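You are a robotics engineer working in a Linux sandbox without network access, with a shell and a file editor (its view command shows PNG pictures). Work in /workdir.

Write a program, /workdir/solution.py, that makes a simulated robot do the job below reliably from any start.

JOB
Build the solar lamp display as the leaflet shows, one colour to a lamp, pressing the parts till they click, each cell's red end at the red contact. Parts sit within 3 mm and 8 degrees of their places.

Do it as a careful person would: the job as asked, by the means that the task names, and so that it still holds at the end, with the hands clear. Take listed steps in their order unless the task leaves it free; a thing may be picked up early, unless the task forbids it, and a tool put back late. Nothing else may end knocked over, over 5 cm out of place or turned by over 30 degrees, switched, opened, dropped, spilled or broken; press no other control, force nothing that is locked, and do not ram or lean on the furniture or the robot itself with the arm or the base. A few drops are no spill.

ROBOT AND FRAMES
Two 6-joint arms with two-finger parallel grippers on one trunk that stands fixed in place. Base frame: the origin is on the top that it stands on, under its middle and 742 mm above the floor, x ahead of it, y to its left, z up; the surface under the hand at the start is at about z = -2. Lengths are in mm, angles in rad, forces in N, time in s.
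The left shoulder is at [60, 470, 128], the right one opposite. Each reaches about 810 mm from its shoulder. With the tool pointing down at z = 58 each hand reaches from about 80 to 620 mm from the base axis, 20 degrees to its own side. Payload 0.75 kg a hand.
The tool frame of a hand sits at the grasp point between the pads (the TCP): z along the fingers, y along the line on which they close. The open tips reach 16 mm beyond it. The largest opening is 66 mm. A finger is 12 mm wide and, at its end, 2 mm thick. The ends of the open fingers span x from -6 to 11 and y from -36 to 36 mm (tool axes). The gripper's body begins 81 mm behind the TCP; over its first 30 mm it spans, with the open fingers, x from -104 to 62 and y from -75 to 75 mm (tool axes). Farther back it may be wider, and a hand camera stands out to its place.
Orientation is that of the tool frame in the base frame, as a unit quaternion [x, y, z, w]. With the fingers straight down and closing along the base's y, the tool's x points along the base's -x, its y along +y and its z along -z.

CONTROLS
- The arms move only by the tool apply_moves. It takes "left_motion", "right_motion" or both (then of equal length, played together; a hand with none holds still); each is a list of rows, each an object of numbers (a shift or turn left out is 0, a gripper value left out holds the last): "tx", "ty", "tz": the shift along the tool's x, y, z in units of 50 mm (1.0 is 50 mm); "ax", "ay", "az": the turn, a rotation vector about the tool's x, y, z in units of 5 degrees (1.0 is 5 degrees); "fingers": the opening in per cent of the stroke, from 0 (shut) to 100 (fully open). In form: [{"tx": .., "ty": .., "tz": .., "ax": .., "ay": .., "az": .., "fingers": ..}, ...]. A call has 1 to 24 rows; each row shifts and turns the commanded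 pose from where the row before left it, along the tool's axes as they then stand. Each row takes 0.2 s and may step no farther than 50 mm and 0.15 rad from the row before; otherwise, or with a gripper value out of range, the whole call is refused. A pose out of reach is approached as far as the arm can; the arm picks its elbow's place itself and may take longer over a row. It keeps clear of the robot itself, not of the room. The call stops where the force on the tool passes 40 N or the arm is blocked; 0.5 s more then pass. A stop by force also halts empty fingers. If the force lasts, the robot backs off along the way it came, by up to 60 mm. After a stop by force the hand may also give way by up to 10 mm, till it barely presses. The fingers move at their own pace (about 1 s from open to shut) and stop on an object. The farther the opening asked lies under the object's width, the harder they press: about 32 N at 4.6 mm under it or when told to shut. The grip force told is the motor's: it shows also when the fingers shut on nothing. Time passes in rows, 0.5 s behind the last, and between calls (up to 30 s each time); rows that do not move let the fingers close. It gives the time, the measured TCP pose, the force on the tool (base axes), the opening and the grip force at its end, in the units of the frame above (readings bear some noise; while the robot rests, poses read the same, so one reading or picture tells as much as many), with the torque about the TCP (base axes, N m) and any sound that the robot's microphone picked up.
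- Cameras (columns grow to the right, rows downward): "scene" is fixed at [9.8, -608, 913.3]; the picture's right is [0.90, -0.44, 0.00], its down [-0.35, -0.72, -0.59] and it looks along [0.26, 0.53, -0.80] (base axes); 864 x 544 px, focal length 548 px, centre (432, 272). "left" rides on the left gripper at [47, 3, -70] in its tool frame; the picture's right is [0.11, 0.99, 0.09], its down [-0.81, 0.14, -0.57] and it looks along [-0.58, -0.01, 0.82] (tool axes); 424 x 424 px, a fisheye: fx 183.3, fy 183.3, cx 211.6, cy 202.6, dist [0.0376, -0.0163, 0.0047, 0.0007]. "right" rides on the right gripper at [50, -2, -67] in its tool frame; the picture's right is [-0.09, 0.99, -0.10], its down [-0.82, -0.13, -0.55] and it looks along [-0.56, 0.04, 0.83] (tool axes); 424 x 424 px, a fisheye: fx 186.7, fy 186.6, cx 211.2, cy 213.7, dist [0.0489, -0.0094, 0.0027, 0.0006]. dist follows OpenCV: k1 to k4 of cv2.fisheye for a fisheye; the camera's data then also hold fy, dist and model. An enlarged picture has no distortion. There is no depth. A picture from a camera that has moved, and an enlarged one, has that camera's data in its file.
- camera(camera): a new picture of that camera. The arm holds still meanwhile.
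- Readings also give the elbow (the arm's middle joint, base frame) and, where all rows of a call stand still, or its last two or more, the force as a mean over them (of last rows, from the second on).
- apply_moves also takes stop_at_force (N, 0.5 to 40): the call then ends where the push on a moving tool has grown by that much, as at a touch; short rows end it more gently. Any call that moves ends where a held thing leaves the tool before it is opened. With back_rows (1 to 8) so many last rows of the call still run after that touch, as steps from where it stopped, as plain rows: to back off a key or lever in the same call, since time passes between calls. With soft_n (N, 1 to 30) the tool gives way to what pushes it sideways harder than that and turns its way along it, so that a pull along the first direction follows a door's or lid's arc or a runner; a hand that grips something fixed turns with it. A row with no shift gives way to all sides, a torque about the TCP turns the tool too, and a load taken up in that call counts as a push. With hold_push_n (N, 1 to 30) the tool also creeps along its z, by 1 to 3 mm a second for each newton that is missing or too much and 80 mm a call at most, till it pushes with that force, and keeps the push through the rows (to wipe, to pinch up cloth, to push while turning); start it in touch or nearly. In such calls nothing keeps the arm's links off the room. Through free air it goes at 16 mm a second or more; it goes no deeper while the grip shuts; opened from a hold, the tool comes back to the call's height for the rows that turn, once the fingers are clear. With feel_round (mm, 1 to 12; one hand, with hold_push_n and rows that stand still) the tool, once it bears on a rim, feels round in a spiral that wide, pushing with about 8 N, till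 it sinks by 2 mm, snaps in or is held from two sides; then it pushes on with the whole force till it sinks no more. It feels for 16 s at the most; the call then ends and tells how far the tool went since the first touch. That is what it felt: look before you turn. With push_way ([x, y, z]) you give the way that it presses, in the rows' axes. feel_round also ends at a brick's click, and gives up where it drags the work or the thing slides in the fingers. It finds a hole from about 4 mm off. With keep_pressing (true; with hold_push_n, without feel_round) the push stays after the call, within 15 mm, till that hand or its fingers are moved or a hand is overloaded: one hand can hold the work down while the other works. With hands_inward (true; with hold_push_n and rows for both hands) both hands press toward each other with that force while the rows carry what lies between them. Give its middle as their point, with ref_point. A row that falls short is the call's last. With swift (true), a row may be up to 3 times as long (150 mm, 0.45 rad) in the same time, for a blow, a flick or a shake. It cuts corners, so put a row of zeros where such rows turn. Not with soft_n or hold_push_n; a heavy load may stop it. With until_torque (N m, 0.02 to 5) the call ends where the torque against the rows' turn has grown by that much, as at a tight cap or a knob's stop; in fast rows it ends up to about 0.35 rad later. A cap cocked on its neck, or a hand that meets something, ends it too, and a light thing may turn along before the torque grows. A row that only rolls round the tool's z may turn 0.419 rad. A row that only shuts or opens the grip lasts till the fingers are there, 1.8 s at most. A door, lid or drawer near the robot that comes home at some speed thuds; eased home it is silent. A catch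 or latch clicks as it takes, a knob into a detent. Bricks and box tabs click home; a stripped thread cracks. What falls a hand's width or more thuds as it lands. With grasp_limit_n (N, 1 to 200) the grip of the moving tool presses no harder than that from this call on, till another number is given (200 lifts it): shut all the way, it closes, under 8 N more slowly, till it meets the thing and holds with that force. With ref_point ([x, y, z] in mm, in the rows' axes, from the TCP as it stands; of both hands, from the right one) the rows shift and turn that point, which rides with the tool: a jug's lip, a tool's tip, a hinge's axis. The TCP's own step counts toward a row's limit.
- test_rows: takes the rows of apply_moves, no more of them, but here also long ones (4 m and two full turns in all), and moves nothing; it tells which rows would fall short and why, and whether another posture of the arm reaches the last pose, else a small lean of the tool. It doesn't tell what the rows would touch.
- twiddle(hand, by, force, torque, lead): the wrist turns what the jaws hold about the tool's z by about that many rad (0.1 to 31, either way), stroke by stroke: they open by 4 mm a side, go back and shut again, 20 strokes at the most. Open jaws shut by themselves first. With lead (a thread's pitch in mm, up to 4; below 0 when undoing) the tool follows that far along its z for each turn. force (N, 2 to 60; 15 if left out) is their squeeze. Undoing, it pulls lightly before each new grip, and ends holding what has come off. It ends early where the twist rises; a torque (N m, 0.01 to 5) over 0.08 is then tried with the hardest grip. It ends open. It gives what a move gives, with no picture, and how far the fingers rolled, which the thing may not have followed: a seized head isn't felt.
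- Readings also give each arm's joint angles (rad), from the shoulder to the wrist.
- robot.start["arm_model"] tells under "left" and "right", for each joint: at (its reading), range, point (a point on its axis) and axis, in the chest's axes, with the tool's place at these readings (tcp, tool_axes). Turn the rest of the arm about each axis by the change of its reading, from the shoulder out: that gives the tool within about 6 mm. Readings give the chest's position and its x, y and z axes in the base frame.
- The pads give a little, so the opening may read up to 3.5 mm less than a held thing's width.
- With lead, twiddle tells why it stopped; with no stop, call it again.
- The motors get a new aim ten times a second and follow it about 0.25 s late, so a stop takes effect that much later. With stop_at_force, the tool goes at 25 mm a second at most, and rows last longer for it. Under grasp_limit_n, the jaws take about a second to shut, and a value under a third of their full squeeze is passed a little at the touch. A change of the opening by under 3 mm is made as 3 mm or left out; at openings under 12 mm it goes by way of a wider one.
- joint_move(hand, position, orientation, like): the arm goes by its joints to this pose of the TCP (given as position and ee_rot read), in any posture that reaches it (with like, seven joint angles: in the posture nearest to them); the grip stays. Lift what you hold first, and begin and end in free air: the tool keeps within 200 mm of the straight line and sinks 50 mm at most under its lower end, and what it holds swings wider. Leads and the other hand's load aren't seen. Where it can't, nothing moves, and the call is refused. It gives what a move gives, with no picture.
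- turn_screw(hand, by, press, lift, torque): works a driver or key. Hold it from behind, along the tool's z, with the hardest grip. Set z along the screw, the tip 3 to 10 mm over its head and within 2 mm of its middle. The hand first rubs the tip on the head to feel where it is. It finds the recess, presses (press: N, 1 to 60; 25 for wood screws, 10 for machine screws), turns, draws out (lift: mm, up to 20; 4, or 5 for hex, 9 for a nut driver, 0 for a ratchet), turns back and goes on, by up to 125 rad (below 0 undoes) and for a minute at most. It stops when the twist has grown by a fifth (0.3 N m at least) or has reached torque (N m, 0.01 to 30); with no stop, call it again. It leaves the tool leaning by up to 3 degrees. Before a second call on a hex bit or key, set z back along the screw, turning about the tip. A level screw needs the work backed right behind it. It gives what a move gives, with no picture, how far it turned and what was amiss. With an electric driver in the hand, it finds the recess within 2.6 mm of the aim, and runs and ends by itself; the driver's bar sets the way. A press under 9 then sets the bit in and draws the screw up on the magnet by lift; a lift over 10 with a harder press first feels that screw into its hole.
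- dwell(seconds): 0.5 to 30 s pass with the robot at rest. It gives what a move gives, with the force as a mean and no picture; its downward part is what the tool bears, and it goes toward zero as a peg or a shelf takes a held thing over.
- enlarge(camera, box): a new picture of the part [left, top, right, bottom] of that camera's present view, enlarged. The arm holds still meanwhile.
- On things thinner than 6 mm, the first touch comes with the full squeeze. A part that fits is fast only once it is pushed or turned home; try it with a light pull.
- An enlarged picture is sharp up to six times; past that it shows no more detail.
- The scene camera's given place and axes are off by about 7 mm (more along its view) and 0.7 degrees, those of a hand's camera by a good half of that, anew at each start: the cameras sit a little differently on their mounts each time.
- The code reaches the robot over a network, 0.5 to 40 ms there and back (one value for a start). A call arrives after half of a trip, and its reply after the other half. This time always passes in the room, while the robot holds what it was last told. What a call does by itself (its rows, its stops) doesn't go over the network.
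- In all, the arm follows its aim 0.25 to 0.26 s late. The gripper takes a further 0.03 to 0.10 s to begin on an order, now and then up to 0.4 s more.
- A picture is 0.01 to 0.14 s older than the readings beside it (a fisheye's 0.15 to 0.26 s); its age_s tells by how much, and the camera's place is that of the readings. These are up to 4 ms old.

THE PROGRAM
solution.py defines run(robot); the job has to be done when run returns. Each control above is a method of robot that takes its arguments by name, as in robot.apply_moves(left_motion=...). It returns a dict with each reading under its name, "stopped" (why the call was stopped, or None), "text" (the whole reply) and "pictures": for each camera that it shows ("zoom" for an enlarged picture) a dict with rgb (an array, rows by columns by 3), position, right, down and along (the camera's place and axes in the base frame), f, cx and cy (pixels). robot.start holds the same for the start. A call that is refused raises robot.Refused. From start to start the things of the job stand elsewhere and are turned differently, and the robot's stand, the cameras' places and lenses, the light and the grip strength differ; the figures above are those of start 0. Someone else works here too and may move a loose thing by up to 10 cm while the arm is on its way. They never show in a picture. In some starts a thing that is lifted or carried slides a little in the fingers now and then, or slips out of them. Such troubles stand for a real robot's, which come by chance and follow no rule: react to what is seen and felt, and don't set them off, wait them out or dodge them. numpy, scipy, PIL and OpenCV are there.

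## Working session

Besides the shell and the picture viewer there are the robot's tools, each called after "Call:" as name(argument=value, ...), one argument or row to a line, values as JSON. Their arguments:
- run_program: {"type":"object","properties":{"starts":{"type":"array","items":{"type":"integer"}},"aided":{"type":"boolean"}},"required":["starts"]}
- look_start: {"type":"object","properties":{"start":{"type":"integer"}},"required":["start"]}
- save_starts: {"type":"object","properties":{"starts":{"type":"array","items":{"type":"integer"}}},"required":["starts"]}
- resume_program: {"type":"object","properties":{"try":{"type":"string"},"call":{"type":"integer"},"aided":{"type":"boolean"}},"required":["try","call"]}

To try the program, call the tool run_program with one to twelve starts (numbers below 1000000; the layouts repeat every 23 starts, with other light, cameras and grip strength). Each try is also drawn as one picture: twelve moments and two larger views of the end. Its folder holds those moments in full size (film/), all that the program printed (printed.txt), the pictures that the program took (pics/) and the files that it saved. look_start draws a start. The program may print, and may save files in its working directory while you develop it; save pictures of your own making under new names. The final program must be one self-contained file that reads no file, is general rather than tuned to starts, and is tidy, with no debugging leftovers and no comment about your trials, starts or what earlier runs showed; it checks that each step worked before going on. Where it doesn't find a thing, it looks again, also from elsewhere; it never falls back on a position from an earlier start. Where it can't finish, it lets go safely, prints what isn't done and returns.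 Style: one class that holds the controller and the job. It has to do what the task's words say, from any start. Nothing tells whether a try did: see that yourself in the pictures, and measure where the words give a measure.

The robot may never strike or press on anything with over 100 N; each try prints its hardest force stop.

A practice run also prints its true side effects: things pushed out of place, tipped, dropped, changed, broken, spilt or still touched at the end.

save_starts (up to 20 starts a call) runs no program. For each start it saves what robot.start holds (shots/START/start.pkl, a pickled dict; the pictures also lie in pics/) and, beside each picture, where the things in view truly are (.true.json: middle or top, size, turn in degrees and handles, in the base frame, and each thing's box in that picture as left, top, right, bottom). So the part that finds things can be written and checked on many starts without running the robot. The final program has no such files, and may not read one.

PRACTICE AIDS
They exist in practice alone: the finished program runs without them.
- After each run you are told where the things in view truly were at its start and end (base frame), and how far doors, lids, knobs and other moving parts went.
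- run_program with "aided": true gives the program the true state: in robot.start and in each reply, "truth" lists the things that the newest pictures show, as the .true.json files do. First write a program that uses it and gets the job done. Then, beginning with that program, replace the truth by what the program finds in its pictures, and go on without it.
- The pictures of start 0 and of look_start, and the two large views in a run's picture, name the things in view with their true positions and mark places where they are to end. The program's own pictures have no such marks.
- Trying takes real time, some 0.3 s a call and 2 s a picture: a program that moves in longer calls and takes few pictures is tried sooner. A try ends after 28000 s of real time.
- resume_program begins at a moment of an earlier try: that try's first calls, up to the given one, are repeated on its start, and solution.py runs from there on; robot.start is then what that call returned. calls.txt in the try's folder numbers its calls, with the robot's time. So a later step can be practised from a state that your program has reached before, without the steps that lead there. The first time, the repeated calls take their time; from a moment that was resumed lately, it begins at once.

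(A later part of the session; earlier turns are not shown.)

```bash
cd /workdir && cat src/60_motion.py src/62_looking.py src/64_survey.py
```

```text
# ---------------------------------------------------------------- the controller and the job

class LampBuilder:
    def __init__(self, robot):
        self.robot = robot
        self.reading = robot.start
        self.arms = [self.new_arm('left', 1), self.new_arm('right', -1)]
        self.scale = 1.0
        self.table = -5.0
        self.stand = self.rack = self.leaflet = None
        self.parts = []
        self.order = None
        self.surveyed = self.still = self.snap = False

    def new_arm(self, name, side):
        arm = Record(name=name, side=side, shoulder=SHOULDER * (1, side, 1), offsets=np.zeros(6),
                     greys=[3.9, 3.9], load=None, grip=None, plan=None, parked=False)
        arm.aim = self.posture(arm) + lead(self.posture(arm), 0)
        arm.camera = view_of(self.reading['pictures'][name])
        arm.mount = inverse(self.tool(arm)) @ arm.camera.pose
        return arm

    # ------------------------------------------------------------ readings

    def ask(self, control, **arguments):
        reply = getattr(self.robot, control)(**arguments)
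        self.still = control != 'apply_moves'
        self.snap |= any(sound in str(reply.get('heard')) for sound in ('snap', 'click'))
        self.reading = {**self.reading, **reply}
        return reply

    def read_posture(self, arm):
        pose = shift(self.reading[arm.name + '_position'])
        pose[:3, :3] = Rotation.from_quat(self.reading[arm.name + '_ee_rot']).as_matrix()
        return postures_for(arm.shoulder, pose)

    def posture(self, arm):
        return self.read_posture(arm) + arm.offsets

    def tool(self, arm):
        return link_frames(arm.shoulder, self.posture(arm))[5]

    def gap(self, arm):
        return self.reading[arm.name + '_finger_gap']

    # ------------------------------------------------------------ obstacles

    def obstacles(self, arm, ignored=()):
        hulls = [hull_of([(-900, -1500, -100), (1500, 1500, self.table)]),
                 hull_of([(740, -1500, 0), (1500, 1500, 1500)]),
                 hull_of([(-60, -60, 0), (60, 60, 110)], rounded=True),
                 hull_of([(-35, -35, 0), (35, 35, 900)], turn(-16 * DEG * Y), True)]
        for each in self.arms:
            foot = shift(each.shoulder * (1, 1, 0))
            hulls += [hull_of([(-210, -110, -20), (105, 110, 2)], foot), hull_of([(-200, -70, 0), (0, 70, 80)], foot),
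                      hull_of([(-72, -72, 0), (72, 72, 85)], foot, True),
                      hull_of([(-55, -55, 0), (55, 55, 160 if each is arm else 500)], foot, True)]
        if not self.surveyed:
            hulls.append(hull_of([(-100, -800, 0), (900, 800, 125)]))
        if self.leaflet is None:
            hulls.append(hull_of([(540, -330, 0), (900, 330, 270)]))
        else:
            hulls.append(hull_of(self.leaflet.size * np.array([(-219, 0, -200), (219, 312, 3)]),
                                 self.leaflet.pose @ SHEET))
        for thing in filter(None, (self.stand, self.rack)):
            hulls += [hull_of(solid.corners, thing.pose) for solid in thing.shape.solids]
        for part in self.parts:
            if part.pose is not None and not any(part is other for other in ignored):
                hulls.append(hull_of(corners_of(part.shape), part.pose, part.kind != 'sign'))
        return hulls

    def scenery(self, ignored=()):
        """The solids of all things whose place is known."""
        things = [thing for thing in (self.stand, self.rack, self.leaflet, *self.parts)
                  if thing and thing.pose is not None and not any(thing is other for other in ignored)]
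        return [solid for thing in things for solid in moved_solids(thing.shape, thing.pose)]

    def rate(self, arm, poses, balls, ignored=()):
        """The postures for these tool poses, and a cost that is infinite where the arm can't go."""
        postures = postures_for(arm.shoulder, poses)
        costs = strain(postures)
        possible = np.isfinite(costs)
        if possible.any():
            room = room_for(arm.shoulder, postures[possible], balls, self.obstacles(arm, ignored))
            costs[possible] += np.where(room > 0.2, 4 * np.maximum(1 - room, 0) ** 2, np.inf)
        return postures, costs

    # ------------------------------------------------------------ moving

    def drive(self, arm, aims, **options):
        """Takes the command through these joint angles. Tells whether it got to the end."""
        aims = paced(arm.shoulder, np.vstack([arm.aim, aims]), 45, keep=True)
        for first in range(0, len(aims), 24):
            batch = aims[first:first + 24]
            poses = link_frames(arm.shoulder, np.vstack([arm.aim, batch]))[5]
            steps = [inverse(before) @ after for before, after in zip(poses, poses[1:])]
            rows = [dict(zip(('tx', 'ty', 'tz', 'ax', 'ay', 'az'),
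                             np.r_[step[:3, 3] / 50, turn_of(step) / (5 * DEG)].tolist())) for step in steps]
            reply = self.ask('apply_moves', **{arm.name + '_motion': rows}, **options)
            if reply['stopped']:
                LOG('STOPPED', arm.name, reply['stopped'])  #D
                arm.aim = self.read_posture(arm)
                return False
            arm.aim = batch[-1]
        KEEP('drive', name=arm.name, aim=arm.aim, q=self.read_posture(arm), n=len(aims), r={k: v for k, v in reply.items() if k.startswith(arm.name)})  #D
        return True

    def glide(self, arm, postures, bend=0, **options):
        """Takes the arm on from the first posture, with the lead that its soft joints need."""
        ways = np.clip((postures - postures[np.maximum(np.arange(len(postures)) - 4, 0)]) / 0.003, -1, 1)
        return self.drive(arm, (postures - arm.offsets + lead(postures, ways))[1:] + bend, **options)

    def slide(self, arm, pose, stride=12, **options):
        """Takes the tool straight to the pose. Tells whether it got there."""
        start = self.tool(arm)
        way, twist = pose[:3, 3] - start[:3, 3], turn_of(inverse(start) @ pose)
        shares = np.linspace(0, 1, int(max(length(way), 200 * length(twist)) / stride) + 3)
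        poses = np.array([shift(share * way) @ start @ turn(share * twist) for share in shares])
        return self.glide(arm, postures_for(arm.shoulder, poses), **options)

    def rebase(self, arm, goal, share):
        """At rest in free air, puts a share of what the arm misses of its goal down to the command."""
        arm.aim = arm.aim + share * (self.posture(arm) - goal)

    def settle(self, arm, pose, point, tolerance):
        """Brings the tool down to the pose, always by the same short way, till this point of it is true."""
        if length(carry(self.tool(arm), point) - carry(pose, point)) > 10:
            self.slide(arm, shift(4 * Z) @ pose)
        goal, above = postures_for(arm.shoulder, np.array([pose, shift(4 * Z) @ pose]))
        back = np.copysign(np.maximum(np.abs(above - goal), 0.006), above - goal)
        for share in (1, 0.8) + 6 * (0.6,):
            if not self.glide(arm, np.array([self.posture(arm)] + [goal + back * k for k in (1, 1, 0.6, 0.2, 0)])):
                raise RuntimeError('the %s hand met something' % arm.name)
            self.rebase(arm, goal, share)
            KEEP('settle', k=share, miss=carry(self.tool(arm), point) - carry(pose, point))  #D
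            if length((carry(self.tool(arm), point) - carry(pose, point)) * (1, 1, 0.5)) < tolerance:
                break

    def route(self, arm, goal):
        """The postures of a short way to the goal with ample room, lifting the hand where needed."""
        start, hulls, balls = self.posture(arm), self.obstacles(arm), self.balls(arm)
        best, least = None, np.inf
        rises = sorted(itertools.product((0, 60, 150, 280, 450), repeat=2), key=sum)
        for (first, last), span in itertools.product(rises, (555, 450)):
            corners = [start, raised(start, first, span), raised(goal, last, span), goal]
            path = paced(arm.shoulder, np.array(corners), 14)
            room = room_for(arm.shoulder, path, balls, hulls)
            ramp = 0.3 * np.arange(len(path))
            wanted = np.minimum(2.5, np.minimum(room[0] + ramp, room[-1] + ramp[::-1]))
            cost = len(path) + 100 * np.max(wanted - room) + 1000 * (room.min() < min(0.2, room[0] - 0.1))
            if cost < least:
                best, least = corners, cost
            if cost < len(path) + 2:
                break
        if least > 1000:
            raise RuntimeError('no free way for the %s arm' % arm.name)
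        path = paced(arm.shoulder, np.array(best), 38)
        padded = np.vstack([start, start, start, path, goal, goal])
        return (padded[:-2] + padded[1:-1] + padded[2:]) / 3

    def balls(self, arm, wish=15):
        """The hand and its load as they travel, when all of it needs the same room."""
        balls = hand_balls(self.gap(arm))
        if arm.load:
            points = carry(inverse(arm.grip), corners_of(arm.load.shape))
            points = points[::1 if len(points) < 20 else 3]
            balls = np.vstack([balls, np.c_[points, np.zeros((len(points), 2))]])
        balls[:, 4] = wish
        return balls

    def travel(self, arm, goal):
        for other in self.arms:
            if other is not arm:
                self.park(other)
        arm.parked = False
        if not self.glide(arm, self.route(arm, goal)):
            raise RuntimeError('the %s arm was stopped on its way' % arm.name)
        self.rebase(arm, goal, 0.5)

    def park(self, arm):
        if not arm.parked:
            arm.parked = self.glide(arm, self.route(arm, np.array([arm.side * 0.75, -0.3, 1.65, 0, 1.75, 0])))

    def grip(self, arm, gap):
        self.ask('apply_moves', **{arm.name + '_motion': [{'fingers': float(min(100 * gap / WIDEST, 100))}]})

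    # ------------------------------------------------------------ looking

    def rest(self):
        """Pictures are a little older than the readings, so the arm has to stand still for a moment."""
        if not self.still:
            self.ask('dwell', seconds=0.5)

    def picture(self, arm, points=None):
        """A view from the hand's camera, enlarged to show these points if there are any."""
        self.rest()
        tool = self.tool(arm)
        arm.camera.pose = tool @ arm.mount
        if points is None:
            view = view_of(self.ask('camera', camera=arm.name)['pictures'][arm.name])
            view.usable &= length(np.indices(view.usable.shape).T - view.centre) < 1.1 * view.focal[0]
        else:
            view = view_of(self.ask('enlarge', camera=arm.name, box=box_for(arm.camera, points))['pictures']['zoom'])
        view.pose = arm.camera.pose
        fingers = np.zeros(view.usable.shape, np.uint8)
        for sections in carry(tool, finger_sections(self.gap(arm), np.linspace(16.2, -60, 14))):
            for pair in zip(sections, sections[1:]):
                paint(fingers, project(view, np.vstack(pair)), 1)
        view.grey, view.fingers = arm.greys[points is None], view.usable & ~grown(fingers == 0, 6)
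        view.usable &= ~grown(fingers, 3 + view.focal[0] / 150)
        return view

    def face(self, point, distance, lean, arms, earlier, towards=0 * X):
        """Brings a camera to this distance from the point, by about that lean from straight above.

        It prefers to look towards the given side, and a posture unlike the earlier ones, to which it is added.
        Gives the arm.
        """
        gaze = inverse(shift([50, 0, -68]) @ turn(-12 * DEG * Y))
        grid = np.array(list(itertools.product(np.arange(12) * 30 * DEG, lean + np.array([-15, 0, 15, 30]) * DEG,
                                               (0.85, 1, 1.3), np.arange(12) * 30 * DEG)))
        poses = np.tile(np.eye(4), (len(grid), 1, 1))
        poses[:, :3, :3] = Rotation.from_euler('ZYZ', grid[:, [0, 1, 3]] + (0, np.pi, 0)).as_matrix()
        poses[:, :3, 3] = point - poses[:, :3, 2] * distance * grid[:, [2]]
        choices = []
        for arm in arms:
            postures, costs = self.rate(arm, poses @ gaze, self.balls(arm, 45))
            costs += (3 * (grid[:, 1] - lean)) ** 2 + (3 * (grid[:, 2] - 1)) ** 2 + 0.3 * arm.parked
            costs += 0.08 * length(postures - self.posture(arm)) - 3 * poses[:, :3, 2] @ towards
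            for posture in earlier:
                costs += 1.5 * np.exp(-length((postures - posture) * (2, 2, 1, 1, 1, 0.5)) ** 2)
            choices.append((costs.min(), arm, postures[costs.argmin()]))
        cost, arm, posture = min(choices, key=lambda choice: choice[0])
        if not np.isfinite(cost):
            raise RuntimeError('no camera gets there')
        earlier.append(posture)
        self.travel(arm, posture)
        return arm

    def mount_camera(self, arm):
        """Corrects the camera's place on the hand, and its colour cast, by the fingers in its pictures."""
        self.rest()
        tool, outline = self.tool(arm), finger_outline(self.gap(arm))
        tips = carry(tool, outline.points[outline.points[:, 2] > -15])
        view = self.picture(arm, tips)
        view.usable[:] = True
        found = fit(outline, [view], tool, leeway(0.4 * DEG, 5), guesses=4000)
        LOG('mount', arm.name, round(found.score, 2), (inverse(found.pose) @ tool)[:3, 3], turn_of(inverse(found.pose) @ tool) / DEG)  #D
        if found.score < 0.6:
            return False
        arm.mount = inverse(found.pose) @ view.pose
        views = [self.picture(arm, tips), self.picture(arm)]
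        arm.greys = [np.log(np.median(view.rgb[view.fingers], 0) + 6) for view in views]
        return True

    # ------------------------------------------------------------ getting to know the table

    def spot_stand(self, arm):
        """Looks for the stand's green top; its dark holes tell which way round it is. Gives a view and the fit."""
        point, earlier = np.array([320.0, 0, STAND_TOP]), []
        shape = moved(stand_shape(), np.eye(4), self.scale)
        holes = self.scale * (np.outer(HOLES, X) + STAND_TOP * Z)
        for _ in range(5):
            self.face(point, 400, 10 * DEG, [arm], earlier)
            view = self.picture(arm)
            for pixels in patches(colours_of(view)['green'] & view.usable, 500)[:1]:
                point, angle, _ = lie_of(on_level(view, pixels, self.table + holes[0, 2]))
                fits = [fit(shape, [view], level(shift(point), self.table) @ turn(way * Z),
                            leeway(2 * DEG, (12, 12, 25)), guesses=4000) for way in (angle, angle + np.pi)]
                light = [np.median(lookup(shades_of(view)[2], project(view, carry(f.pose, holes)))) for f in fits]
                found = fits[np.argmin(light)]
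                LOG('stand', round(found.score, 2), found.pose[:3, 3], round(heading(found.pose[:, 0]) / DEG, 1), np.array(light))  #D
                if found.score > 0.5 and np.ptp(light) > 0.25:
                    return view, found
        raise RuntimeError('the stand was not found')

    def calibrate(self):
        """Each hand looks at the stand from many sides. That tells the arms' errors and the sizes."""
        sightings = []
        for arm in self.arms[::-1]:
            earlier = []
            while len(earlier) < 4:
                self.face(np.array([320.0, 0, STAND_TOP]), 400, 10 * DEG, [arm], earlier)
                if self.mount_camera(arm):
                    break
            view, found = self.spot_stand(arm)
            for along, distance, lean in ((0, 0, 0), (0, 280, 35), (-70, 200, 10), (60, 220, 40), (-40, 220, 40),
                                          (70, 200, 15), (0, 300, 25), (0, 200, 45)):
                if distance:
                    self.face(carry(self.stand.pose, (along, 0, STAND_TOP)), distance, lean * DEG, [arm], earlier)
                    view = self.picture(arm)
                    found = fit(self.stand.shape, [view], self.stand.pose, leeway(1.5 * DEG, 8), guesses=3000)
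                KEEP('cal', name=arm.name, view=view, q=self.read_posture(arm), mount=arm.mount, f=found, s=self.scale, lag=arm.aim - self.read_posture(arm))  #D
                if found.score > 0.5:
                    sightings.append(Record(arm=arm, posture=self.read_posture(arm), camera=view.pose,
                                            found=found, scale=self.scale))
                    self.adjust(sightings)

    def adjust(self, sightings):
        """Finds the joint offsets, the scale and the stand's pose that explain the sightings best."""
        owners = [int(sighting.arm is self.arms[1]) for sighting in sightings]
        postures = np.array([sighting.posture for sighting in sightings])
        guess = level(sightings[-1].found.pose, self.table)
        weights = []
        for sighting, wrist in zip(sightings, link_frames(0 * Z, postures)[4][:, :3, 3]):
            shake = leeway(0.15 * DEG, 0.4)
            shake[3:, :3] = np.cross(shake[:3, :3], sighting.found.pivot - sighting.arm.shoulder - wrist).T
            doubt = np.linalg.inv(sighting.found.information) + shake @ shake.T
            weights.append(np.linalg.inv(np.linalg.cholesky(doubt)))

        def decoded(values):
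            stand = guess @ shift(values[12:15] * (50, 50, 10)) @ turn(0.1 * values[15] * Z)
            return values[:12].reshape(2, 6) * (1.5, 1.5, 1.5, 2, 2, 3) * DEG, stand, 1 + 0.06 * values[16]

        def misses(values):
            offsets, stand, scale = decoded(values)
            result = [values]
            for sighting, weight, tool in zip(sightings, weights, link_frames(0 * Z, postures + offsets[owners])[5]):
                expected = inverse(shift(sighting.arm.shoulder) @ tool @ sighting.arm.mount) @ stand
                expected[:3, 3] *= sighting.scale / scale
                error, pivot = sighting.camera @ expected @ inverse(sighting.found.pose), sighting.found.pivot
                result.append(weight @ np.r_[turn_of(error), carry(error, pivot) - pivot])
            return np.concatenate(result)

        result = least_squares(misses, np.zeros(17), method='lm')
        (self.arms[0].offsets, self.arms[1].offsets), pose, self.scale = decoded(result.x)
        self.stand = Record(shape=moved(stand_shape(), np.eye(4), self.scale), pose=pose)
        self.table = pose[2, 3]
        if len(sightings) % 8 == 0: LOG('adjust', len(sightings), pose[:3, 3], round(heading(pose[:, 0]) / DEG, 1), round(360 * self.scale, 1), round(result.cost), self.arms[0].offsets / DEG, self.arms[1].offsets / DEG)  #D

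    def read_leaflet(self):
        """Finds the leaflet and reads from its plan which colour goes into which hole."""
        shape, pose, earlier = leaflet_shape(), shift([570, 0, self.table]), []
        spread = leeway(np.array([0.3, 1, 4]) * DEG, (45, 45, 10))
        for _ in range(5):
            arm = self.face(carry(pose @ SHEET, (0, 90, 0)), 470, 30 * DEG, self.arms, earlier, towards=X)
            view = self.picture(arm, carry(pose @ SHEET, 140 * Y + spokes(12) * (300, 220, 0)))
            found = fit(shape, [view], pose, spread, guesses=12000)
            found = fit(shape, [view], found.pose, leeway(1 * DEG, 12), guesses=6000)
            LOG('leaflet', round(found.score, 2), found.pose[:3, 3], turn_of(found.pose) / DEG)  #D
            KEEP('leaf', view=view, pose=found.pose)  #D
            if found.score < 0.45:
                continue
            pose = found.pose
            eye = view.pose[:3, 3]
            size = (eye[2] - self.table) / (eye[2] - pose[2, 3])
            self.leaflet = Record(shape=moved(shape, np.eye(4), size),
                                  pose=shift((size - 1) * (pose[:3, 3] - eye)) @ pose, size=size)
            lids = carry(pose @ SHEET, PLAN_MIDDLE + PLAN_SCALE * (np.outer(HOLES, X)[:, None] + 22.5 * spokes(4)))
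            view = self.picture(arm, carry(pose @ SHEET, PLAN_MIDDLE + 100 * spokes(8)))
            red, green, blue = (np.median(lookup(channel, project(view, lids)), 1) + 1 for channel in cv2.split(view.rgb))
            KEEP('plan', view=view, pose=found.pose)  #D
            LOG('plan', red, green, blue)  #D
            order = np.where(red > 1.8 * blue, 'orange', np.where(green > 0.6 * green.max(), 'white', 'black'))
            if sorted(order) == sorted(COLOURS):
                self.order = list(order)
                return
        raise RuntimeError('the leaflet could not be read')

    def find_rack(self):
        """Finds the wooden rack that some of the parts lie on."""
        shape, earlier = moved(rack_shape(), np.eye(4), self.scale), []
        for y in (330, 330, 330, -330):
            arm = self.face(np.array([340.0, y, 0]), 440, 10 * DEG, self.arms, earlier)
            view = self.picture(arm)
            for pixels in patches(grown(self.unexplained(view, ('wood',)) & table_top(view), 2), 1000)[:1]:
                middle = np.percentile(on_level(view, pixels, self.table + 15), (3, 97), axis=0).mean(0)
                view = self.picture(arm, middle + 180 * spokes(12))
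                fits = [fit(shape, [view], level(shift(middle), self.table) @ turn(angle * DEG * Z),
                            leeway(np.array([0.3, 0.3, 8]) * DEG, (14, 14, 1.5)), self.scenery(), 1500)
                        for angle in range(0, 360, 30)]
                found = max(fits, key=lambda each: each.score)
                LOG('rack', np.array([f.score for f in fits]), middle, found.pose[:3, 3], turn_of(found.pose) / DEG)  #D
                KEEP('rack', view=view, pose=found.pose)  #D
                if found.score > 0.45:
                    self.rack = Record(shape=shape, pose=level(found.pose, self.table))
                    return
```

```bash
cd /workdir && cat src/66_search.py; cat dev.py st.py res.py ed.py
```

```text
    # ------------------------------------------------------------ finding the parts

    def list_parts(self):
        """The parts in the leaflet's order, each with its seat on the stand."""
        for kind, colour in [*itertools.product(STEPS, COLOURS), ('sign', None)]:
            part = Record(kind=kind, colour=colour, name=('%s %s' % (colour, kind)) if colour else 'price sign',
                          shape=moved(part_shape(kind, colour), np.eye(4), self.scale),
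                          pose=None, last=None, snapped=False, built=False, **fitting_of(kind, colour))
            along = HOLES[self.order.index(colour)] if colour else SLOT
            part.seat = shift(self.scale * (along * X + part.level * Z))
            if kind == 'cell':
                part.seat = part.seat @ turn(90 * DEG * Y) @ shift(-14 * self.scale * Z)
            part.depth *= self.scale
            self.parts.append(part)

    def support(self, point):
        """The height of what a thing at this place lies on."""
        heights = [self.table]
        for thing in filter(None, (self.stand, self.rack)):
            corners = thing.shape.solids[thing is self.stand].corners
            if (np.abs(carry(inverse(thing.pose), point)) < corners.max(0))[:2].all():
                heights.append(self.table + corners[:, 2].max())
        return max(heights)

    def unexplained(self, view, hues):
        """The pixels of these hues that no known thing accounts for."""
        solids = self.scenery([self.rack]) + (robot_solids() if hues[0] in ('black', 'white') else [])
        return np.any([colours_of(view)[hue] for hue in hues], 0) & view.usable & ~grown(covered(view, solids), 5)

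    def match(self, part, views, pose, spread, guesses=600):
        """Fits the part near the pose. The fit's merit tells how well both edges and colours agree."""
        found = fit(part.shape, views, pose, spread, self.scenery([part]), guesses)
        found.part, found.pose = part, right_way_round(part.kind, views[0], found.pose, self.scale)
        found.merit = found.score * likeness(views[0], part.shape, found.pose) * min(found.count / 60, 1)
        return found

    def recognise(self, part, view, pixels, hues):
        """Tries the part, in each attitude that it may have, on a patch of these hues. Gives the best fit."""
        coloured = np.vstack([solid.corners for solid in part.shape.solids if solid.colour in hues])
        anchor, fits = (coloured.min(0) + coloured.max(0)) / 2, []
        for tilt, odds in part.tilts.items():
            rise = carry(resting(part, tilt, 0, 0 * Z), anchor)[2]
            floor = self.support(on_level(view, pixels.mean(0), self.table + rise))
            middle, angle, extent = lie_of(on_level(view, pixels, floor + rise))
            ways, spread = SPINS.get(part.kind, (0,)), leeway(np.array([1, 1, 7]) * DEG, (4, 4, 2.5))
            if tilt % 180:
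                unseen = max((np.ptp(coloured[:, 2]) - extent) / 2.5, 4)
                ways, spread = (0, 180), leeway(np.array([1, 4, 8]) * DEG, (unseen, 4, 2.5), turn(angle * Z))
            for way in ways:
                pose = resting(part, tilt, angle + way * DEG, 0 * Z)
                found = self.match(part, [view], shift(middle - carry(pose, anchor)) @ pose, spread, 200)
                outline = grown(covered(view, moved_solids(part.shape, found.pose)), 3)
                found.merit *= odds * np.sqrt(lookup(outline, pixels).mean())
                fits.append(found)
                if found.score < 0.15 and not tilt % 180 and part.kind != 'sign':
                    break
        return max(fits, key=lambda each: each.merit)

    def decide(self, rivals):
        """Takes note of the best of the rival fits. While in doubt, it looks again from other sides."""
        earlier = []
        for looks in (1, 2, 3):
            rivals = sorted(rivals, key=lambda each: -each.merit)[:4]
            best, second = rivals[0], sum(each.merit for each in rivals[1:2])
            LOG('  rivals', [(r.part.name, round(r.merit, 2)) for r in rivals[:3]], best.pivot)  #D
            if best.merit < 0.25 * looks:
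                return
            if best.merit > 0.3 * looks + 0.15 and (best.merit > second + 0.2 or looks == 3):
                best.part.pose = best.pose
                return
            if looks < 3:
                arm = self.face(best.pivot, 270, 50 * DEG, self.arms, earlier)
                view = self.picture(arm, best.pivot + 70 * spokes(8))
                for each in rivals:
                    again = self.match(each.part, [view], each.pose, leeway(2 * DEG, 3.5))
                    each.merit += again.merit
                    each.pose = again.pose if again.merit > 0.4 else each.pose
                KEEP('second', view=view, part=best.part.name, pose=best.pose)  #D

    def search(self, point, distance, lean, earlier):
        """Looks over the table round the point, and closely at each patch that may be a part."""
        arm = self.face(point, distance, lean, self.arms, earlier)
        wide, leads = self.picture(arm, point + 0.5 * distance * spokes(12)), []
        KEEP('tile', view=wide)  #D
        for hues in HUES:
            for pixels in patches(self.unexplained(wide, hues) & table_top(wide), 70)[:6]:
                place = on_level(wide, pixels.mean(0), self.table + 18)
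                if length(place - point) < 280:
                    leads.append((len(pixels), hues, place, self.picture(arm, place + 75 * spokes(8))))
        for _, hues, place, view in sorted(leads, key=lambda each: -each[0]):
            centre, loose = project(view, place), [part for part in self.parts if not part.built]
            near = [pixels for pixels in patches(self.unexplained(view, hues), 300) if length(pixels - centre).min() < 50]
            cells = [part for part in loose if part.kind == 'cell' and part.pose is None]
            rivals = [part for part in [part for part in loose if part.kind != 'cell'] + cells[:1]
                      if any(solid.colour in hues and solid.colour != 'red' for solid in part.shape.solids)]
            KEEP('seed', view=view, hues=hues, place=place)  #D
            if near and any(part.pose is None for part in rivals):
                pixels = min(near, key=lambda each: length(each.mean(0) - centre))
                self.decide([self.recognise(part, view, pixels, hues) for part in rivals])

    def find(self, parts, near=None):
        """Searches for the parts whose place isn't known, first near the given point, then all over."""
        tiles = [np.array([x, y, 0.0]) for row, y in enumerate(range(520, -521, -260))
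                 for x in (190, 500)[::(-1) ** row]]
        looks = [(tile, *how) for way, *how in ((1, 450, 10), (-1, 400, 35), (1, 350, 25)) for tile in tiles[::way]]
        if near is not None:
            looks = [(near * (1, 1, 0), 340, lean) for lean in (10, 35)] + looks
        earlier = []
        for point, distance, lean in looks:
            if all(part.pose is not None for part in parts):
                break
            try:
                self.search(point, distance, lean * DEG, earlier)
            except RuntimeError as trouble:
                print('While searching: %s.' % trouble)
import glob,pickle,json,time,sys,os
_src=''.join(open(_f).read() for _f in sorted(glob.glob('/workdir/src/*.py')))
open('/tmp/all.py','w').write(_src)
def LOG(*a): print(*a)
def KEEP(*a,**k): pass
exec(compile(_src,'/tmp/all.py','exec'))
np.set_printoptions(precision=2,suppress=True,linewidth=170)
def loadv(p):
    d=json.load(open(p+'.json')); d['rgb']=cv2.imread(p+'.png')[...,::-1].copy(); return view_of(d)
def tile(ims,cols):
    h=max(i.shape[0] for i in ims);w=max(i.shape[1] for i in ims)
    M=np.zeros(((len(ims)+cols-1)//cols*h,cols*w,3),np.uint8)
    for k,i in enumerate(ims): M[k//cols*h:k//cols*h+i.shape[0],k%cols*w:k%cols*w+i.shape[1]]=i
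    return M
def draw(view,items,size=424,crop=True,text='',gamma=0.8):
    P=[project(view,edge_samples(s,p,view,(),900)[0]) for s,p in items]
    H,W=view.rgb.shape[:2]; A=np.vstack(P) if P else np.zeros((0,2))
    if crop and len(A): lo,hi=A.min(0),A.max(0); c=(lo+hi)/2; r=(hi-lo).max()*0.58+5; w=h=size; k=size/(2*r)
    else: c=np.array([W,H])/2-.5; k=size/H; w,h=int(W*k),size
    M=np.array([[k,0,w/2-k*c[0]],[0,k,h/2-k*c[1]]])
    src=(255*(view.rgb[...,::-1]/255)**gamma); src[~view.usable,0]+=50
    im=cv2.warpAffine(src.clip(0,255).astype(np.uint8),M,(w,h),flags=cv2.INTER_CUBIC)
    for i,p in enumerate(P):
        for u in (p@M[:,:2].T+M[:,2]).round().astype(int):
            if 0<=u[0]<w and 0<=u[1]<h: im[u[1],u[0]]=[(0,255,255),(255,0,255),(0,255,0)][i%3]
    cv2.putText(im,text,(3,12),0,0.45,(0,0,255),1)
    return im
def rpose(r,h):
    M=shift(r[h+'_position']); M[:3,:3]=Rotation.from_quat(r[h+'_ee_rot']).as_matrix(); return M
def ortho(v,o,a,b,na,nb,step):
    A,B=np.meshgrid(np.arange(na)*step,np.arange(nb)*step); p=project(v,np.array(o)+A[...,None]*a+B[...,None]*b).astype(np.float32)
    im=cv2.remap((255*(v.rgb[...,::-1]/255)**.6).astype(np.uint8),p[...,0],p[...,1],cv2.INTER_LINEAR); k=int(100/step); im[::k,::3]=(0,255,255); im[::3,::k]=(0,255,255); return im
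def kept(run,*tags):
    out=[]
    with open('/workdir/runs/%s/keep.pkl'%run,'rb') as f:
        while True:
            try: t,n,d=pickle.load(f)
            except Exception: return out
            if t in tags or not tags: out.append(Record(tag=t,call=n,**d))
from dev import *
import traceback
def load(run,call=None):
    S=[k for k in kept(run,'state') if call in(None,k.call)][0].state
    b=LampBuilder.__new__(LampBuilder); vars(b).update(S); old=b.parts; b.parts=[]; b.list_parts()
    for o,p in zip(old,b.parts): p.pose,p.built=o.pose,o.built
    return b
def describe(pl): return 'inf' if pl.cost==np.inf else '%.1f %s lean %d open %d %s'%(pl.cost,pl.arm.name,round(np.arctan2(pl.grip[2,0],-pl.grip[2,2])/DEG),pl.opening,'' if pl.spot is None else 'RELAY %s tilt %d'%(pl.spot[:3,3],np.arccos(pl.spot[2,2].clip(-1,1))/DEG))
if __name__=='__main__':
  for run in sys.argv[1:]:
    b=load(run)
    for p in b.parts:
        if p.pose is not None: t=time.time(); pl=b.choose(p); print(p.name,describe(pl),'%.1fs'%(time.time()-t))
        p.built=True; p.pose=b.stand.pose@p.seat
# res.py run call : appends the saved controller state at that call to the development solution.py
from dev import *
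import base64,zlib
S=[k for k in kept(sys.argv[1],'state') if k.call==int(sys.argv[2])][0].state
for t in S['parts']+[S['stand'],S['rack'],S['leaflet']]:
    if t: t.shape=None
for a in S['arms']: a.camera.rgb=None
open('solution.py','a').write('\nRESUME=%r\n'%base64.b64encode(zlib.compress(pickle.dumps(S))))
import glob
def sub(old,new,count=1):
    hits=[f for f in glob.glob('/workdir/src/*.py') if old in open(f).read()]
    n=sum(open(f).read().count(old) for f in hits)
    assert n==count or (count==0 and n>0),(n,old[:80])
    for f in hits:
        s=open(f).read(); open(f,'w').write(s.replace(old,new))
def redef(name,new):
    "replace a whole def (function or method)"
    import re
    for f in glob.glob('/workdir/src/*.py'):
        s=open(f).read(); m=re.search(r'^( {0,4})def %s\('%name,s,re.M)
        if m and (len(m.group(1))==len(new)-len(new.lstrip(' ')) or not new):
            ind=len(m.group(1)); e=re.search(r'\n\n+(?= {0,%d}\S)|\n*\Z'%ind,s[m.end():])
            open(f,'w').write(s[:m.start()]+new.rstrip('\n')+s[m.end()+(e.start() if new else e.end()):]); return
    raise KeyError(name)
```

```bash
cd /workdir && cat src/70_handling.py
```

```text
    # ------------------------------------------------------------ choosing a grip

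    def grips(self, part, hold):
        """The tool's poses in the part's frame for a hold, a row of 24 spins for each lean, and their costs."""
        poses = np.array([shift(hold.height * self.scale * Z) @ hold.across @ turn((180 + lean) * DEG * Y)
                          @ shift(hold.reach * Z - TIP) for lean in hold.leans])
        odd = (np.abs(hold.leans) if part.kind == 'cell' else np.array(hold.leans)) - hold.lean
        costs = np.minimum((odd / 25) ** 2, 4 + np.abs(odd) / 25)[:, None] + np.zeros(24)
        if part.kind == 'sign':
            costs[:, np.arange(24) % 12 > 0] = np.inf
        return SPIN_STEPS @ poses[:, None], costs

    def rate_grips(self, arm, part, pose, grips, opening, rise):
        """What it costs to come down from this height to each grip, with the part at the pose."""
        sunk = max(self.table - carry(pose, corners_of(part.shape))[:, 2].min(), 0)
        tools = (shift(sunk * Z) @ pose @ grips).reshape(-1, 4, 4)
        roll = np.abs(tools[:, 2, 1])
        mates = [other for other in self.parts if other.built and length((other.pose - pose)[:2, 3]) < 25]
        costs = np.where((roll < (0.3 if mates else 0.6)) & (tools[:, 2, 2] < 0.6), (4 * roll) ** 2, np.inf)
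        for height in (1, rise):
            left = np.isfinite(costs)
            if left.any():
                costs[left] += self.rate(arm, shift(height * Z) @ tools[left], hand_balls(opening), [part] + mates)[1]
        return costs.reshape(grips.shape[:-2])

    def plan(self, part, start, spot, known):
        """The best arm and grip to take the part from a pose to a spot on the table or, with none, to its seat."""
        goal, rise = (self.stand.pose @ part.seat, part.depth + 25) if spot is None else (spot, LIFT)
        best = Record(cost=np.inf)
        for hold, margin, arm in itertools.product(part.holds, (16, 8), self.arms):
            width, extra = hold.width * self.scale, hold.cost + 1.5 * (margin < 16)
            if extra >= best.cost or spot is None and not hold.final or margin < 16 and width > 40:
                continue
            (grips, costs), opening = self.grips(part, hold), min(width + margin, WIDEST)

            def rated(pose, height):
                key = (id(hold), margin, arm.name, pose.tobytes())
                if key not in known:
                    known[key] = self.rate_grips(arm, part, pose, grips, opening, height)
                return known[key]

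            costs = extra + costs + rated(start, LIFT)
            if costs.min() < best.cost:
                costs += np.min([np.roll(rated(goal, rise), spin, 1) for spin in range(0, 24, 24 // part.folds)], 0)
            if costs.min() < best.cost:
                best = Record(cost=costs.min(), arm=arm, grip=grips.reshape(-1, 4, 4)[costs.argmin()],
                              width=width, opening=opening, spot=spot)
        return best

    def free_spots(self, part):
        """Poses in which the part could be put down, on the clearest patches of the table."""
        places = np.array(list(itertools.product(range(120, 561, 20), range(-440, 441, 20), [self.table])))
        room = np.min([distance_to(hull, places + 10 * Z) for hull in self.obstacles(None, [part])[1:]], 0)
        room -= length(corners_of(part.shape) - middle_of(part.shape)).max()
        worth = np.where(room > 15, np.minimum(room, 70) - 0.15 * length(places - (250, 0, 0)), -np.inf)
        spots = []
        for _ in range(5):
            if np.isfinite(worth.max()):
                place = places[worth.argmax()]
                worth[length(places - place) < 150] = -np.inf
                spots += [resting(part, tilt, angle * DEG, place) for tilt in part.rests
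                          for angle in range(0, 360, 30 if tilt % 180 or part.folds < 24 else 360)]
        return spots

    def choose(self, part):
        """The plan for the part: straight to its seat, or first to a spot where it can be taken better."""
        known = {}
        best = self.plan(part, part.pose, None, known)
        for spot in self.free_spots(part) if best.cost > DETOUR else ():
            first = self.plan(part, part.pose, spot, known)
            first.cost += DETOUR
            if first.cost < best.cost:
                first.cost += min(self.plan(part, spot, None, known).cost, 50)
                best = min(best, first, key=lambda each: each.cost)
        return best

    # ------------------------------------------------------------ taking and carrying a part

    def close_up(self, arm, part, pose, margin):
        points = carry(pose, corners_of(part.shape))
        return self.picture(arm, points + margin * unit(points - points.mean(0)))

    def lose(self, part, pose, trouble):
        part.pose, part.last = None, carry(pose, middle_of(part.shape))
        raise RuntimeError('the %s %s' % (part.name, trouble))

    def lift(self, arm, height):
        """Raises the hand straight up, as far towards this height as the arm reaches."""
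        poses = np.array([shift(share * height * Z) @ self.tool(arm) for share in (1, 0.8, 0.6, 0.4)])
        return self.slide(arm, poses[np.argmax(np.isfinite(strain(postures_for(arm.shoulder, poses))))], 8)

    def check_hold(self, arm):
        """Makes sure that the fingers still have their load between them."""
        part, width = arm.load, arm.plan.width
        if not max(width - 5, 1) < self.gap(arm) < width + 3:
            pose, arm.load = self.tool(arm) @ inverse(arm.grip), None
            self.grip(arm, arm.plan.opening)
            self.lift(arm, LIFT)
            self.lose(part, pose, 'is not in the fingers')

    def pick(self, part, plan):
        """Looks at the part twice on the way down to it, takes it and lifts it."""
        arm, views, expected = plan.arm, [], part.pose
        self.grip(arm, plan.opening)
        self.travel(arm, postures_for(arm.shoulder, shift(LIFT * Z) @ part.pose @ plan.grip))
        for spread in (leeway(2 * DEG, 3), leeway(1 * DEG, 1.5)):
            views.insert(0, self.close_up(arm, part, part.pose, 15))
            found = self.match(part, views[:1], part.pose, spread)
            KEEP('pick', view=views[0], part=part.name, pose=found.pose)  #D
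            LOG('  see', round(found.score, 2), round(found.merit, 2), found.pivot, (found.pose - part.pose)[:3, 3], turn_of(found.pose @ inverse(part.pose)) / DEG)  #D
            if found.score < 0.4 or found.merit < 0.25:
                self.lift(arm, LIFT * (len(views) - 1))
                self.lose(part, part.pose, 'is not where it was')
            part.pose = self.match(part, views, found.pose, leeway(1 * DEG, 1.5), 50).pose
            goal = part.pose @ plan.grip
            if length((goal - expected @ plan.grip) @ (0, 0, -50, 1)) > 14:
                self.lift(arm, LIFT * (len(views) - 1))
                raise RuntimeError('the %s lies a little differently' % part.name)
            if len(views) == 1:
                clear = carry(part.pose, corners_of(part.shape))[:, 2].max() - carry(goal, TIP)[2] + 6
                self.settle(arm, shift(min(clear, LIFT) * Z) @ goal, TIP, 0.5 + (plan.opening - plan.width) / 20)
        self.slide(arm, goal, 6)
        LOG('  down', carry(self.tool(arm), TIP) - carry(goal, TIP))  #D
        if 1.8 < length(carry(self.tool(arm), TIP) - carry(goal, TIP)) < 5:
            self.rebase(arm, postures_for(arm.shoulder, goal), 0.7)
            self.slide(arm, shift(3 * Z) @ goal)
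            self.slide(arm, goal)
        if length(carry(self.tool(arm), TIP) - carry(goal, TIP)) > 4:
            self.lift(arm, LIFT)
            raise RuntimeError('the fingers did not get round the %s' % part.name)
        self.grip(arm, 0)
        grip = inverse(part.pose) @ self.tool(arm)
        arm.grip = grip @ shift((inverse(grip) @ plan.grip)[1, 3] * Y)
        arm.load, arm.plan, part.pose, part.snapped = part, plan, None, False
        LOG('  gap', self.gap(arm), round(plan.width, 1), self.reading[arm.name + '_grasp_force'], carry(self.tool(arm), TIP) - carry(goal, TIP))  #D
        self.check_hold(arm)
        if not self.lift(arm, max(LIFT, part.depth + 15)):
            raise RuntimeError('the %s did not come up' % part.name)
        self.check_hold(arm)

    def bring(self, arm, goal, rise, aside=False):
        """Carries the load to this height over the goal. Gives the spin with which it is to arrive.

        With aside, a load that would hide the goal from the camera stops short of it.
        """
        part = arm.load
        spins = SPIN_STEPS[::24 // part.folds]
        costs = self.rate_grips(arm, part, goal, spins @ arm.grip, arm.plan.opening, rise)
        costs += 0.1 * length(postures_for(arm.shoulder, goal @ spins @ arm.grip) - self.posture(arm))
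        if not np.isfinite(costs.min()):
            raise RuntimeError('the %s cannot get there in this grip' % part.name)
        tool = shift(rise * Z) @ goal @ spins[costs.argmin()] @ arm.grip
        steep = unit((tool @ arm.mount)[:3, 3] - carry(tool, TIP))[2]
        step = aside * np.clip(110 * (steep - 0.62), 0, 45) * unit(-tool[:3, 0] * (1, 1, 0))
        postures, rates = self.rate(arm, np.array([shift(share * step) @ tool for share in (1, 0.5, 0)]),
                                    self.balls(arm, 10))
        self.travel(arm, postures[np.argmin(np.minimum(rates, (9, 9, 3)) + (0, 1, 2))])
        return spins[costs.argmin()]

    def view_load(self, arm):
        """Measures how the part lies in the hand."""
        self.rest()
        self.check_hold(arm)
        part, tool = arm.load, self.tool(arm)
        held = tool @ inverse(arm.grip)
        view = self.close_up(arm, part, held, 10)
        fits = [fit(part.shape, [view], held, leeway(np.array([1.5, 3 * wide, 1.5]) * DEG,
                                                     (2 * wide, 0.6, 2 * wide), tool), (), 600 * wide)
                for wide in (1, 3)]
        found = fits[int(fits[1].score > fits[0].score + 0.06)]
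        KEEP('held', view=view, part=part.name, pose=found.pose)  #D
        LOG('  held', round(found.score, 2), (found.pivot - carry(held, middle_of(part.shape))) @ tool[:3, :3], turn_of(found.pose @ inverse(held)) @ tool[:3, :3] / DEG)  #D
        if found.score < 0.3:
            raise RuntimeError('the %s is not seen well in the hand' % part.name)
        arm.grip = inverse(found.pose) @ tool
        if length(turn_of(found.pose @ inverse(held))) > 6 * DEG:
            raise RuntimeError('the %s has slid in the fingers' % part.name)

    def release(self, arm):
        """Takes the push off the arm and opens the fingers."""
        posture = self.posture(arm)
        self.drive(arm, [posture - arm.offsets + lead(posture, 0)])
        self.grip(arm, arm.plan.opening)
        arm.load.pose, arm.load = self.tool(arm) @ inverse(arm.grip), None

    def put_down(self, arm, spot=None):
        """Sets the load on the table, at the given spot or at the one that suits its grip best."""
        if spot is None:
            spins = SPIN_STEPS[::24 // arm.load.folds] @ arm.grip
            spot = min(self.free_spots(arm.load),
                       key=lambda each: self.rate_grips(arm, arm.load, each, spins, arm.plan.opening, 30).min())
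        spot = spot @ self.bring(arm, spot, 30)
        with contextlib.suppress(RuntimeError):
            self.view_load(arm)
        if arm.load:
            self.settle(arm, shift(10 * Z) @ spot @ arm.grip, TIP, 3)
            self.slide(arm, shift(-3 * Z) @ spot @ arm.grip, 3)
            self.release(arm)
            self.lift(arm, LIFT)

    # ------------------------------------------------------------ seating a part

    def display(self, colours=COLOURS):
        """The shape of the stand with what is built of these lamps."""
        return union(self.stand.shape, *(moved(part.shape, part.seat) for part in self.parts
                                         if part.built and part.colour in colours))

    def follow_stand(self, arm):
        """Finds the stand again from high above, in case it has been moved."""
        earlier = []
        for _ in range(3):
            self.face(carry(self.stand.pose, STAND_TOP * Z), 430, 25 * DEG, [arm], earlier)
            view, pose = self.picture(arm), self.stand.pose
            for spread in (leeway(np.array([0.3, 0.3, 10]) * DEG, (45, 45, 2)), leeway(0.5 * DEG, 4)):
                found = fit(self.display(), [view], pose, spread, guesses=12000)
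                pose = found.pose
            LOG('  follow stand', round(found.score, 2), (pose - self.stand.pose)[:3, 3])  #D
            if found.score > 0.4:
                self.stand.pose = level(pose, self.table)
                for part in self.parts:
                    part.pose = self.stand.pose @ part.seat if part.built else part.pose
                return

    def view_seat(self, arm):
        """Gives the seat of the load as this hand sees it: first by the whole stand, then by the seat itself."""
        part = arm.load
        screens = moved_solids(part.shape, self.tool(arm) @ inverse(arm.grip))
        mouth = carry(part.seat, middle_of(part.shape)) * (1, 1, 0) + (part.seat[2, 3] + part.depth) * Z
        view = self.picture(arm)
        whole = fit(self.display(), [view], self.stand.pose, leeway(0.7 * DEG, 2.5), screens, 1500)
        KEEP('whole', view=view, part=part.name, pose=whole.pose)  #D
        view = self.picture(arm, carry(whole.pose, mouth + 38 * np.vstack([spokes(8), 0.3 * Z, -Z])))
        lamp = self.display([part.colour])
        near = length(lamp.points - mouth) < 50
        lamp.points, lamp.vectors, lamp.crease = lamp.points[near], lamp.vectors[near], lamp.crease[near]
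        close = fit(lamp, [view], whole.pose, leeway(0.2 * DEG, 1.2), screens)
        KEEP('local', view=view, part=part.name, pose=close.pose, shape=lamp, held=self.tool(arm) @ inverse(arm.grip))  #D
        LOG('  seat', round(whole.score, 2), round(close.score, 2), close.count, carry(whole.pose, mouth) - carry(self.stand.pose, mouth), turn_of(whole.pose @ inverse(self.stand.pose)) / DEG, carry(close.pose, mouth) - carry(whole.pose, mouth))  #D
        if whole.score < 0.35 or close.score < 0.25:
            self.follow_stand(arm)
            raise RuntimeError('the seat of the %s was not seen' % part.name)
        return close.pose @ part.seat

    def press(self, arm, give):
        """Presses down harder and harder till it clicks, the hand sinks by more than the give, or it is too hard."""
        aim, start = arm.aim, carry(self.tool(arm), TIP)
        for force in range(6, 49, 6):
            place = carry(self.tool(arm), TIP)
            if self.snap or start[2] - place[2] > give or length(np.array(self.reading[arm.name + '_force'])) > 33:
                break
            if not self.drive(arm, [aim + bending(link_frames(arm.shoulder, self.posture(arm)), place, -force * Z)]):
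                break
        LOG('  press', self.snap, force - 6, self.reading[arm.name + '_force'], carry(self.tool(arm), TIP) - start)  #D

    def push_home(self, arm, part, seat):
        """Presses a part that sits loose in its seat with the fingertips; on a lens they bear inside the rim."""
        points = carry(seat, corners_of(part.shape))
        top = np.r_[carry(seat, middle_of(part.shape))[:2], points[:, 2].max()]
        self.lift(arm, max(top[2] + 14 - carry(self.tool(arm), TIP)[2], 0))
        self.grip(arm, 32 * self.scale * (part.kind == 'lens'))
        tool = self.tool(arm)
        corner = TIP if part.kind == 'lens' else TIP - 5 * np.clip(5 * tool[2, 0], -1, 1) * X
        touch = shift(top - carry(tool, corner)) @ tool
        self.settle(arm, shift(8 * Z) @ touch, corner, 1.2)
        self.slide(arm, shift((-9 if part.kind == 'lens' else 0) * Z) @ touch, 3)
        self.press(arm, 7)

    def insert(self, arm):
        """Lines the load up over its seat, lowers it, presses it till it clicks and lets go."""
        part = arm.load
        spin = self.bring(arm, self.stand.pose @ part.seat, part.depth + 22, True)
        tolerance = 0.6 if part.kind == 'sign' else 1.1
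        nose = middle_of(part.shape) * (part.kind == 'cell')

        def tool_at(height):
            return shift(height * Z) @ seat @ spin @ arm.grip

        def offset():
            return carry(self.tool(arm) @ inverse(arm.grip), nose) - carry(seat, nose)

        for _ in range(2):
            self.view_load(arm)
            seat = self.view_seat(arm)
            aside = length(offset()[:2])
            if aside > tolerance or offset()[2] > part.depth + 12:
                self.settle(arm, tool_at(part.depth + 8), carry(inverse(arm.grip), nose), tolerance)
            if aside > 12 and part.kind != 'cell':
                break
        LOG('  hover', offset() - part.depth * Z)  #D
        self.snap = False
        self.slide(arm, tool_at(max(part.depth - 7, 0)), 4)
        LOG('  enter', offset(), self.reading[arm.name + '_force'])  #D
        if self.snap or offset()[2] < part.depth - 2.5:
            self.slide(arm, tool_at(0), 4)
            LOG('  down', offset(), self.reading[arm.name + '_force'])  #D
            self.press(arm, offset()[2] + 2.5)
        if not self.snap and offset()[2] > (6 if part.kind == 'cell' else 3):
            self.lift(arm, part.depth + 15 - offset()[2])
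            raise RuntimeError('the %s did not go into its seat' % part.name)
        self.release(arm)
        if not self.snap:
            self.push_home(arm, part, seat)
        part.snapped = self.snap
        self.lift(arm, 45)
        self.inspect(arm, part, seat)

    def inspect(self, arm, part, seat):
        """Looks whether the part is at its seat. It is built if it has clicked and is seen to be home."""
        view = self.close_up(arm, part, seat, 15)
        fits = [self.match(part, [view], shift(rise * Z) @ seat, leeway(2 * DEG, (1.5, 1.5, 1.5 + rise)))
                for rise in (0, part.depth / 3)]
        found = fits[int(fits[1].score > fits[0].score + 0.1)]
        miss = found.pivot - carry(seat, middle_of(part.shape))
        KEEP('after', view=view, part=part.name, pose=found.pose)  #D
        LOG('  after', round(found.score, 2), round(found.merit, 2), miss, turn_of(found.pose @ inverse(seat)) / DEG)  #D
        if found.score < 0.35:
            self.lose(part, seat, 'is not seen at its seat')
        part.built = part.snapped and length(miss) < 4 and length(turn_of(found.pose @ inverse(seat))) < 7 * DEG
        part.pose = self.stand.pose @ part.seat if part.built else found.pose

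    # ------------------------------------------------------------ the job

    def relocate(self, part):
        """Looks for a part that is missing: at its seat if it was last there, near its last place, then all over."""
        seat, earlier = self.stand.pose @ part.seat, []
        middle = carry(seat, middle_of(part.shape))
        while part.pose is None and part.last is not None and length(part.last - middle) < 90 and len(earlier) < 2:
            arm = self.face(middle, 200, 45 * DEG, self.arms, earlier)
            with contextlib.suppress(RuntimeError):
                self.inspect(arm, part, seat)
        self.find([part], part.last)
        if part.pose is None:
            raise LookupError('the %s was not found' % part.name)

    def fetch(self, part):
        """Takes the part up; of the cells, the one that is easiest to take."""
        alike = [other for other in self.parts if other is part
                 or other.kind == part.kind == 'cell' and not other.built and other.pose is not None]
        plan, other = min(((self.choose(other), other) for other in alike), key=lambda each: each[0].cost)
        part.pose, other.pose = other.pose, part.pose
        LOG(part.name, 'cost', round(plan.cost, 1), *((plan.arm.name, 'lean', round(np.arctan2(plan.grip[2, 0], -plan.grip[2, 2]) / DEG), 'open', round(plan.opening), 'RELAY %s' % plan.spot[:3, 3] if plan.spot is not None else '') if plan.cost < np.inf else ()))  #D
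        if not np.isfinite(plan.cost):
            raise LookupError('no hand can take the %s' % part.name)
        self.pick(part, plan)

    def build(self, part):
        """Works on the part till it is home. After each mishap it goes on from what it then finds."""
        mishaps = 0
        for _ in range(24):
            arm = next((arm for arm in self.arms if arm.load), None)
            try:
                if arm and mishaps:
                    self.ask('dwell', seconds=1.5)
                    self.check_hold(arm)
                if arm and (arm.plan.spot is not None or mishaps >= 4):
                    self.put_down(arm, None if mishaps else arm.plan.spot)
                elif arm:
                    self.insert(arm)
                elif part.pose is None:
                    self.relocate(part)
                else:
                    mishaps = 0
                    self.fetch(part)
            except RuntimeError as trouble:
                print('Trying again: %s.' % trouble)
                LOG('TROUBLE', trouble)  #D
                mishaps += 1
            if part.built:
                TRUE(self, part); STATE(self, part.name)  #D
                return
        raise LookupError('the %s could not be seated' % part.name)

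    def withdraw(self):
        """Puts down what the hands still hold and takes them clear of the display."""
        for arm in self.arms:
            for _ in range(3):
                with contextlib.suppress(RuntimeError, self.robot.Refused):
                    if arm.load:
                        self.put_down(arm)
                    self.park(arm)

    def work(self):
        try:
            if not self.surveyed:
                self.calibrate()
                self.read_leaflet()
                self.find_rack()
                self.list_parts()
                self.find(self.parts)
                self.surveyed = True
                STATE(self, 'surveyed')  #D
            for part in self.parts:
                if not part.built:
                    self.build(part)
        except (RuntimeError, LookupError, self.robot.Refused) as trouble:
            print('Stopping: %s.' % trouble)
            LOG('STOPPING', traceback.format_exc())  #D
        self.withdraw()
        missing = [part.name for part in self.parts if not part.built] if self.parts else ['the whole display']
        print('Not done: %s.' % ', '.join(missing) if missing else 'The display is built.')
```

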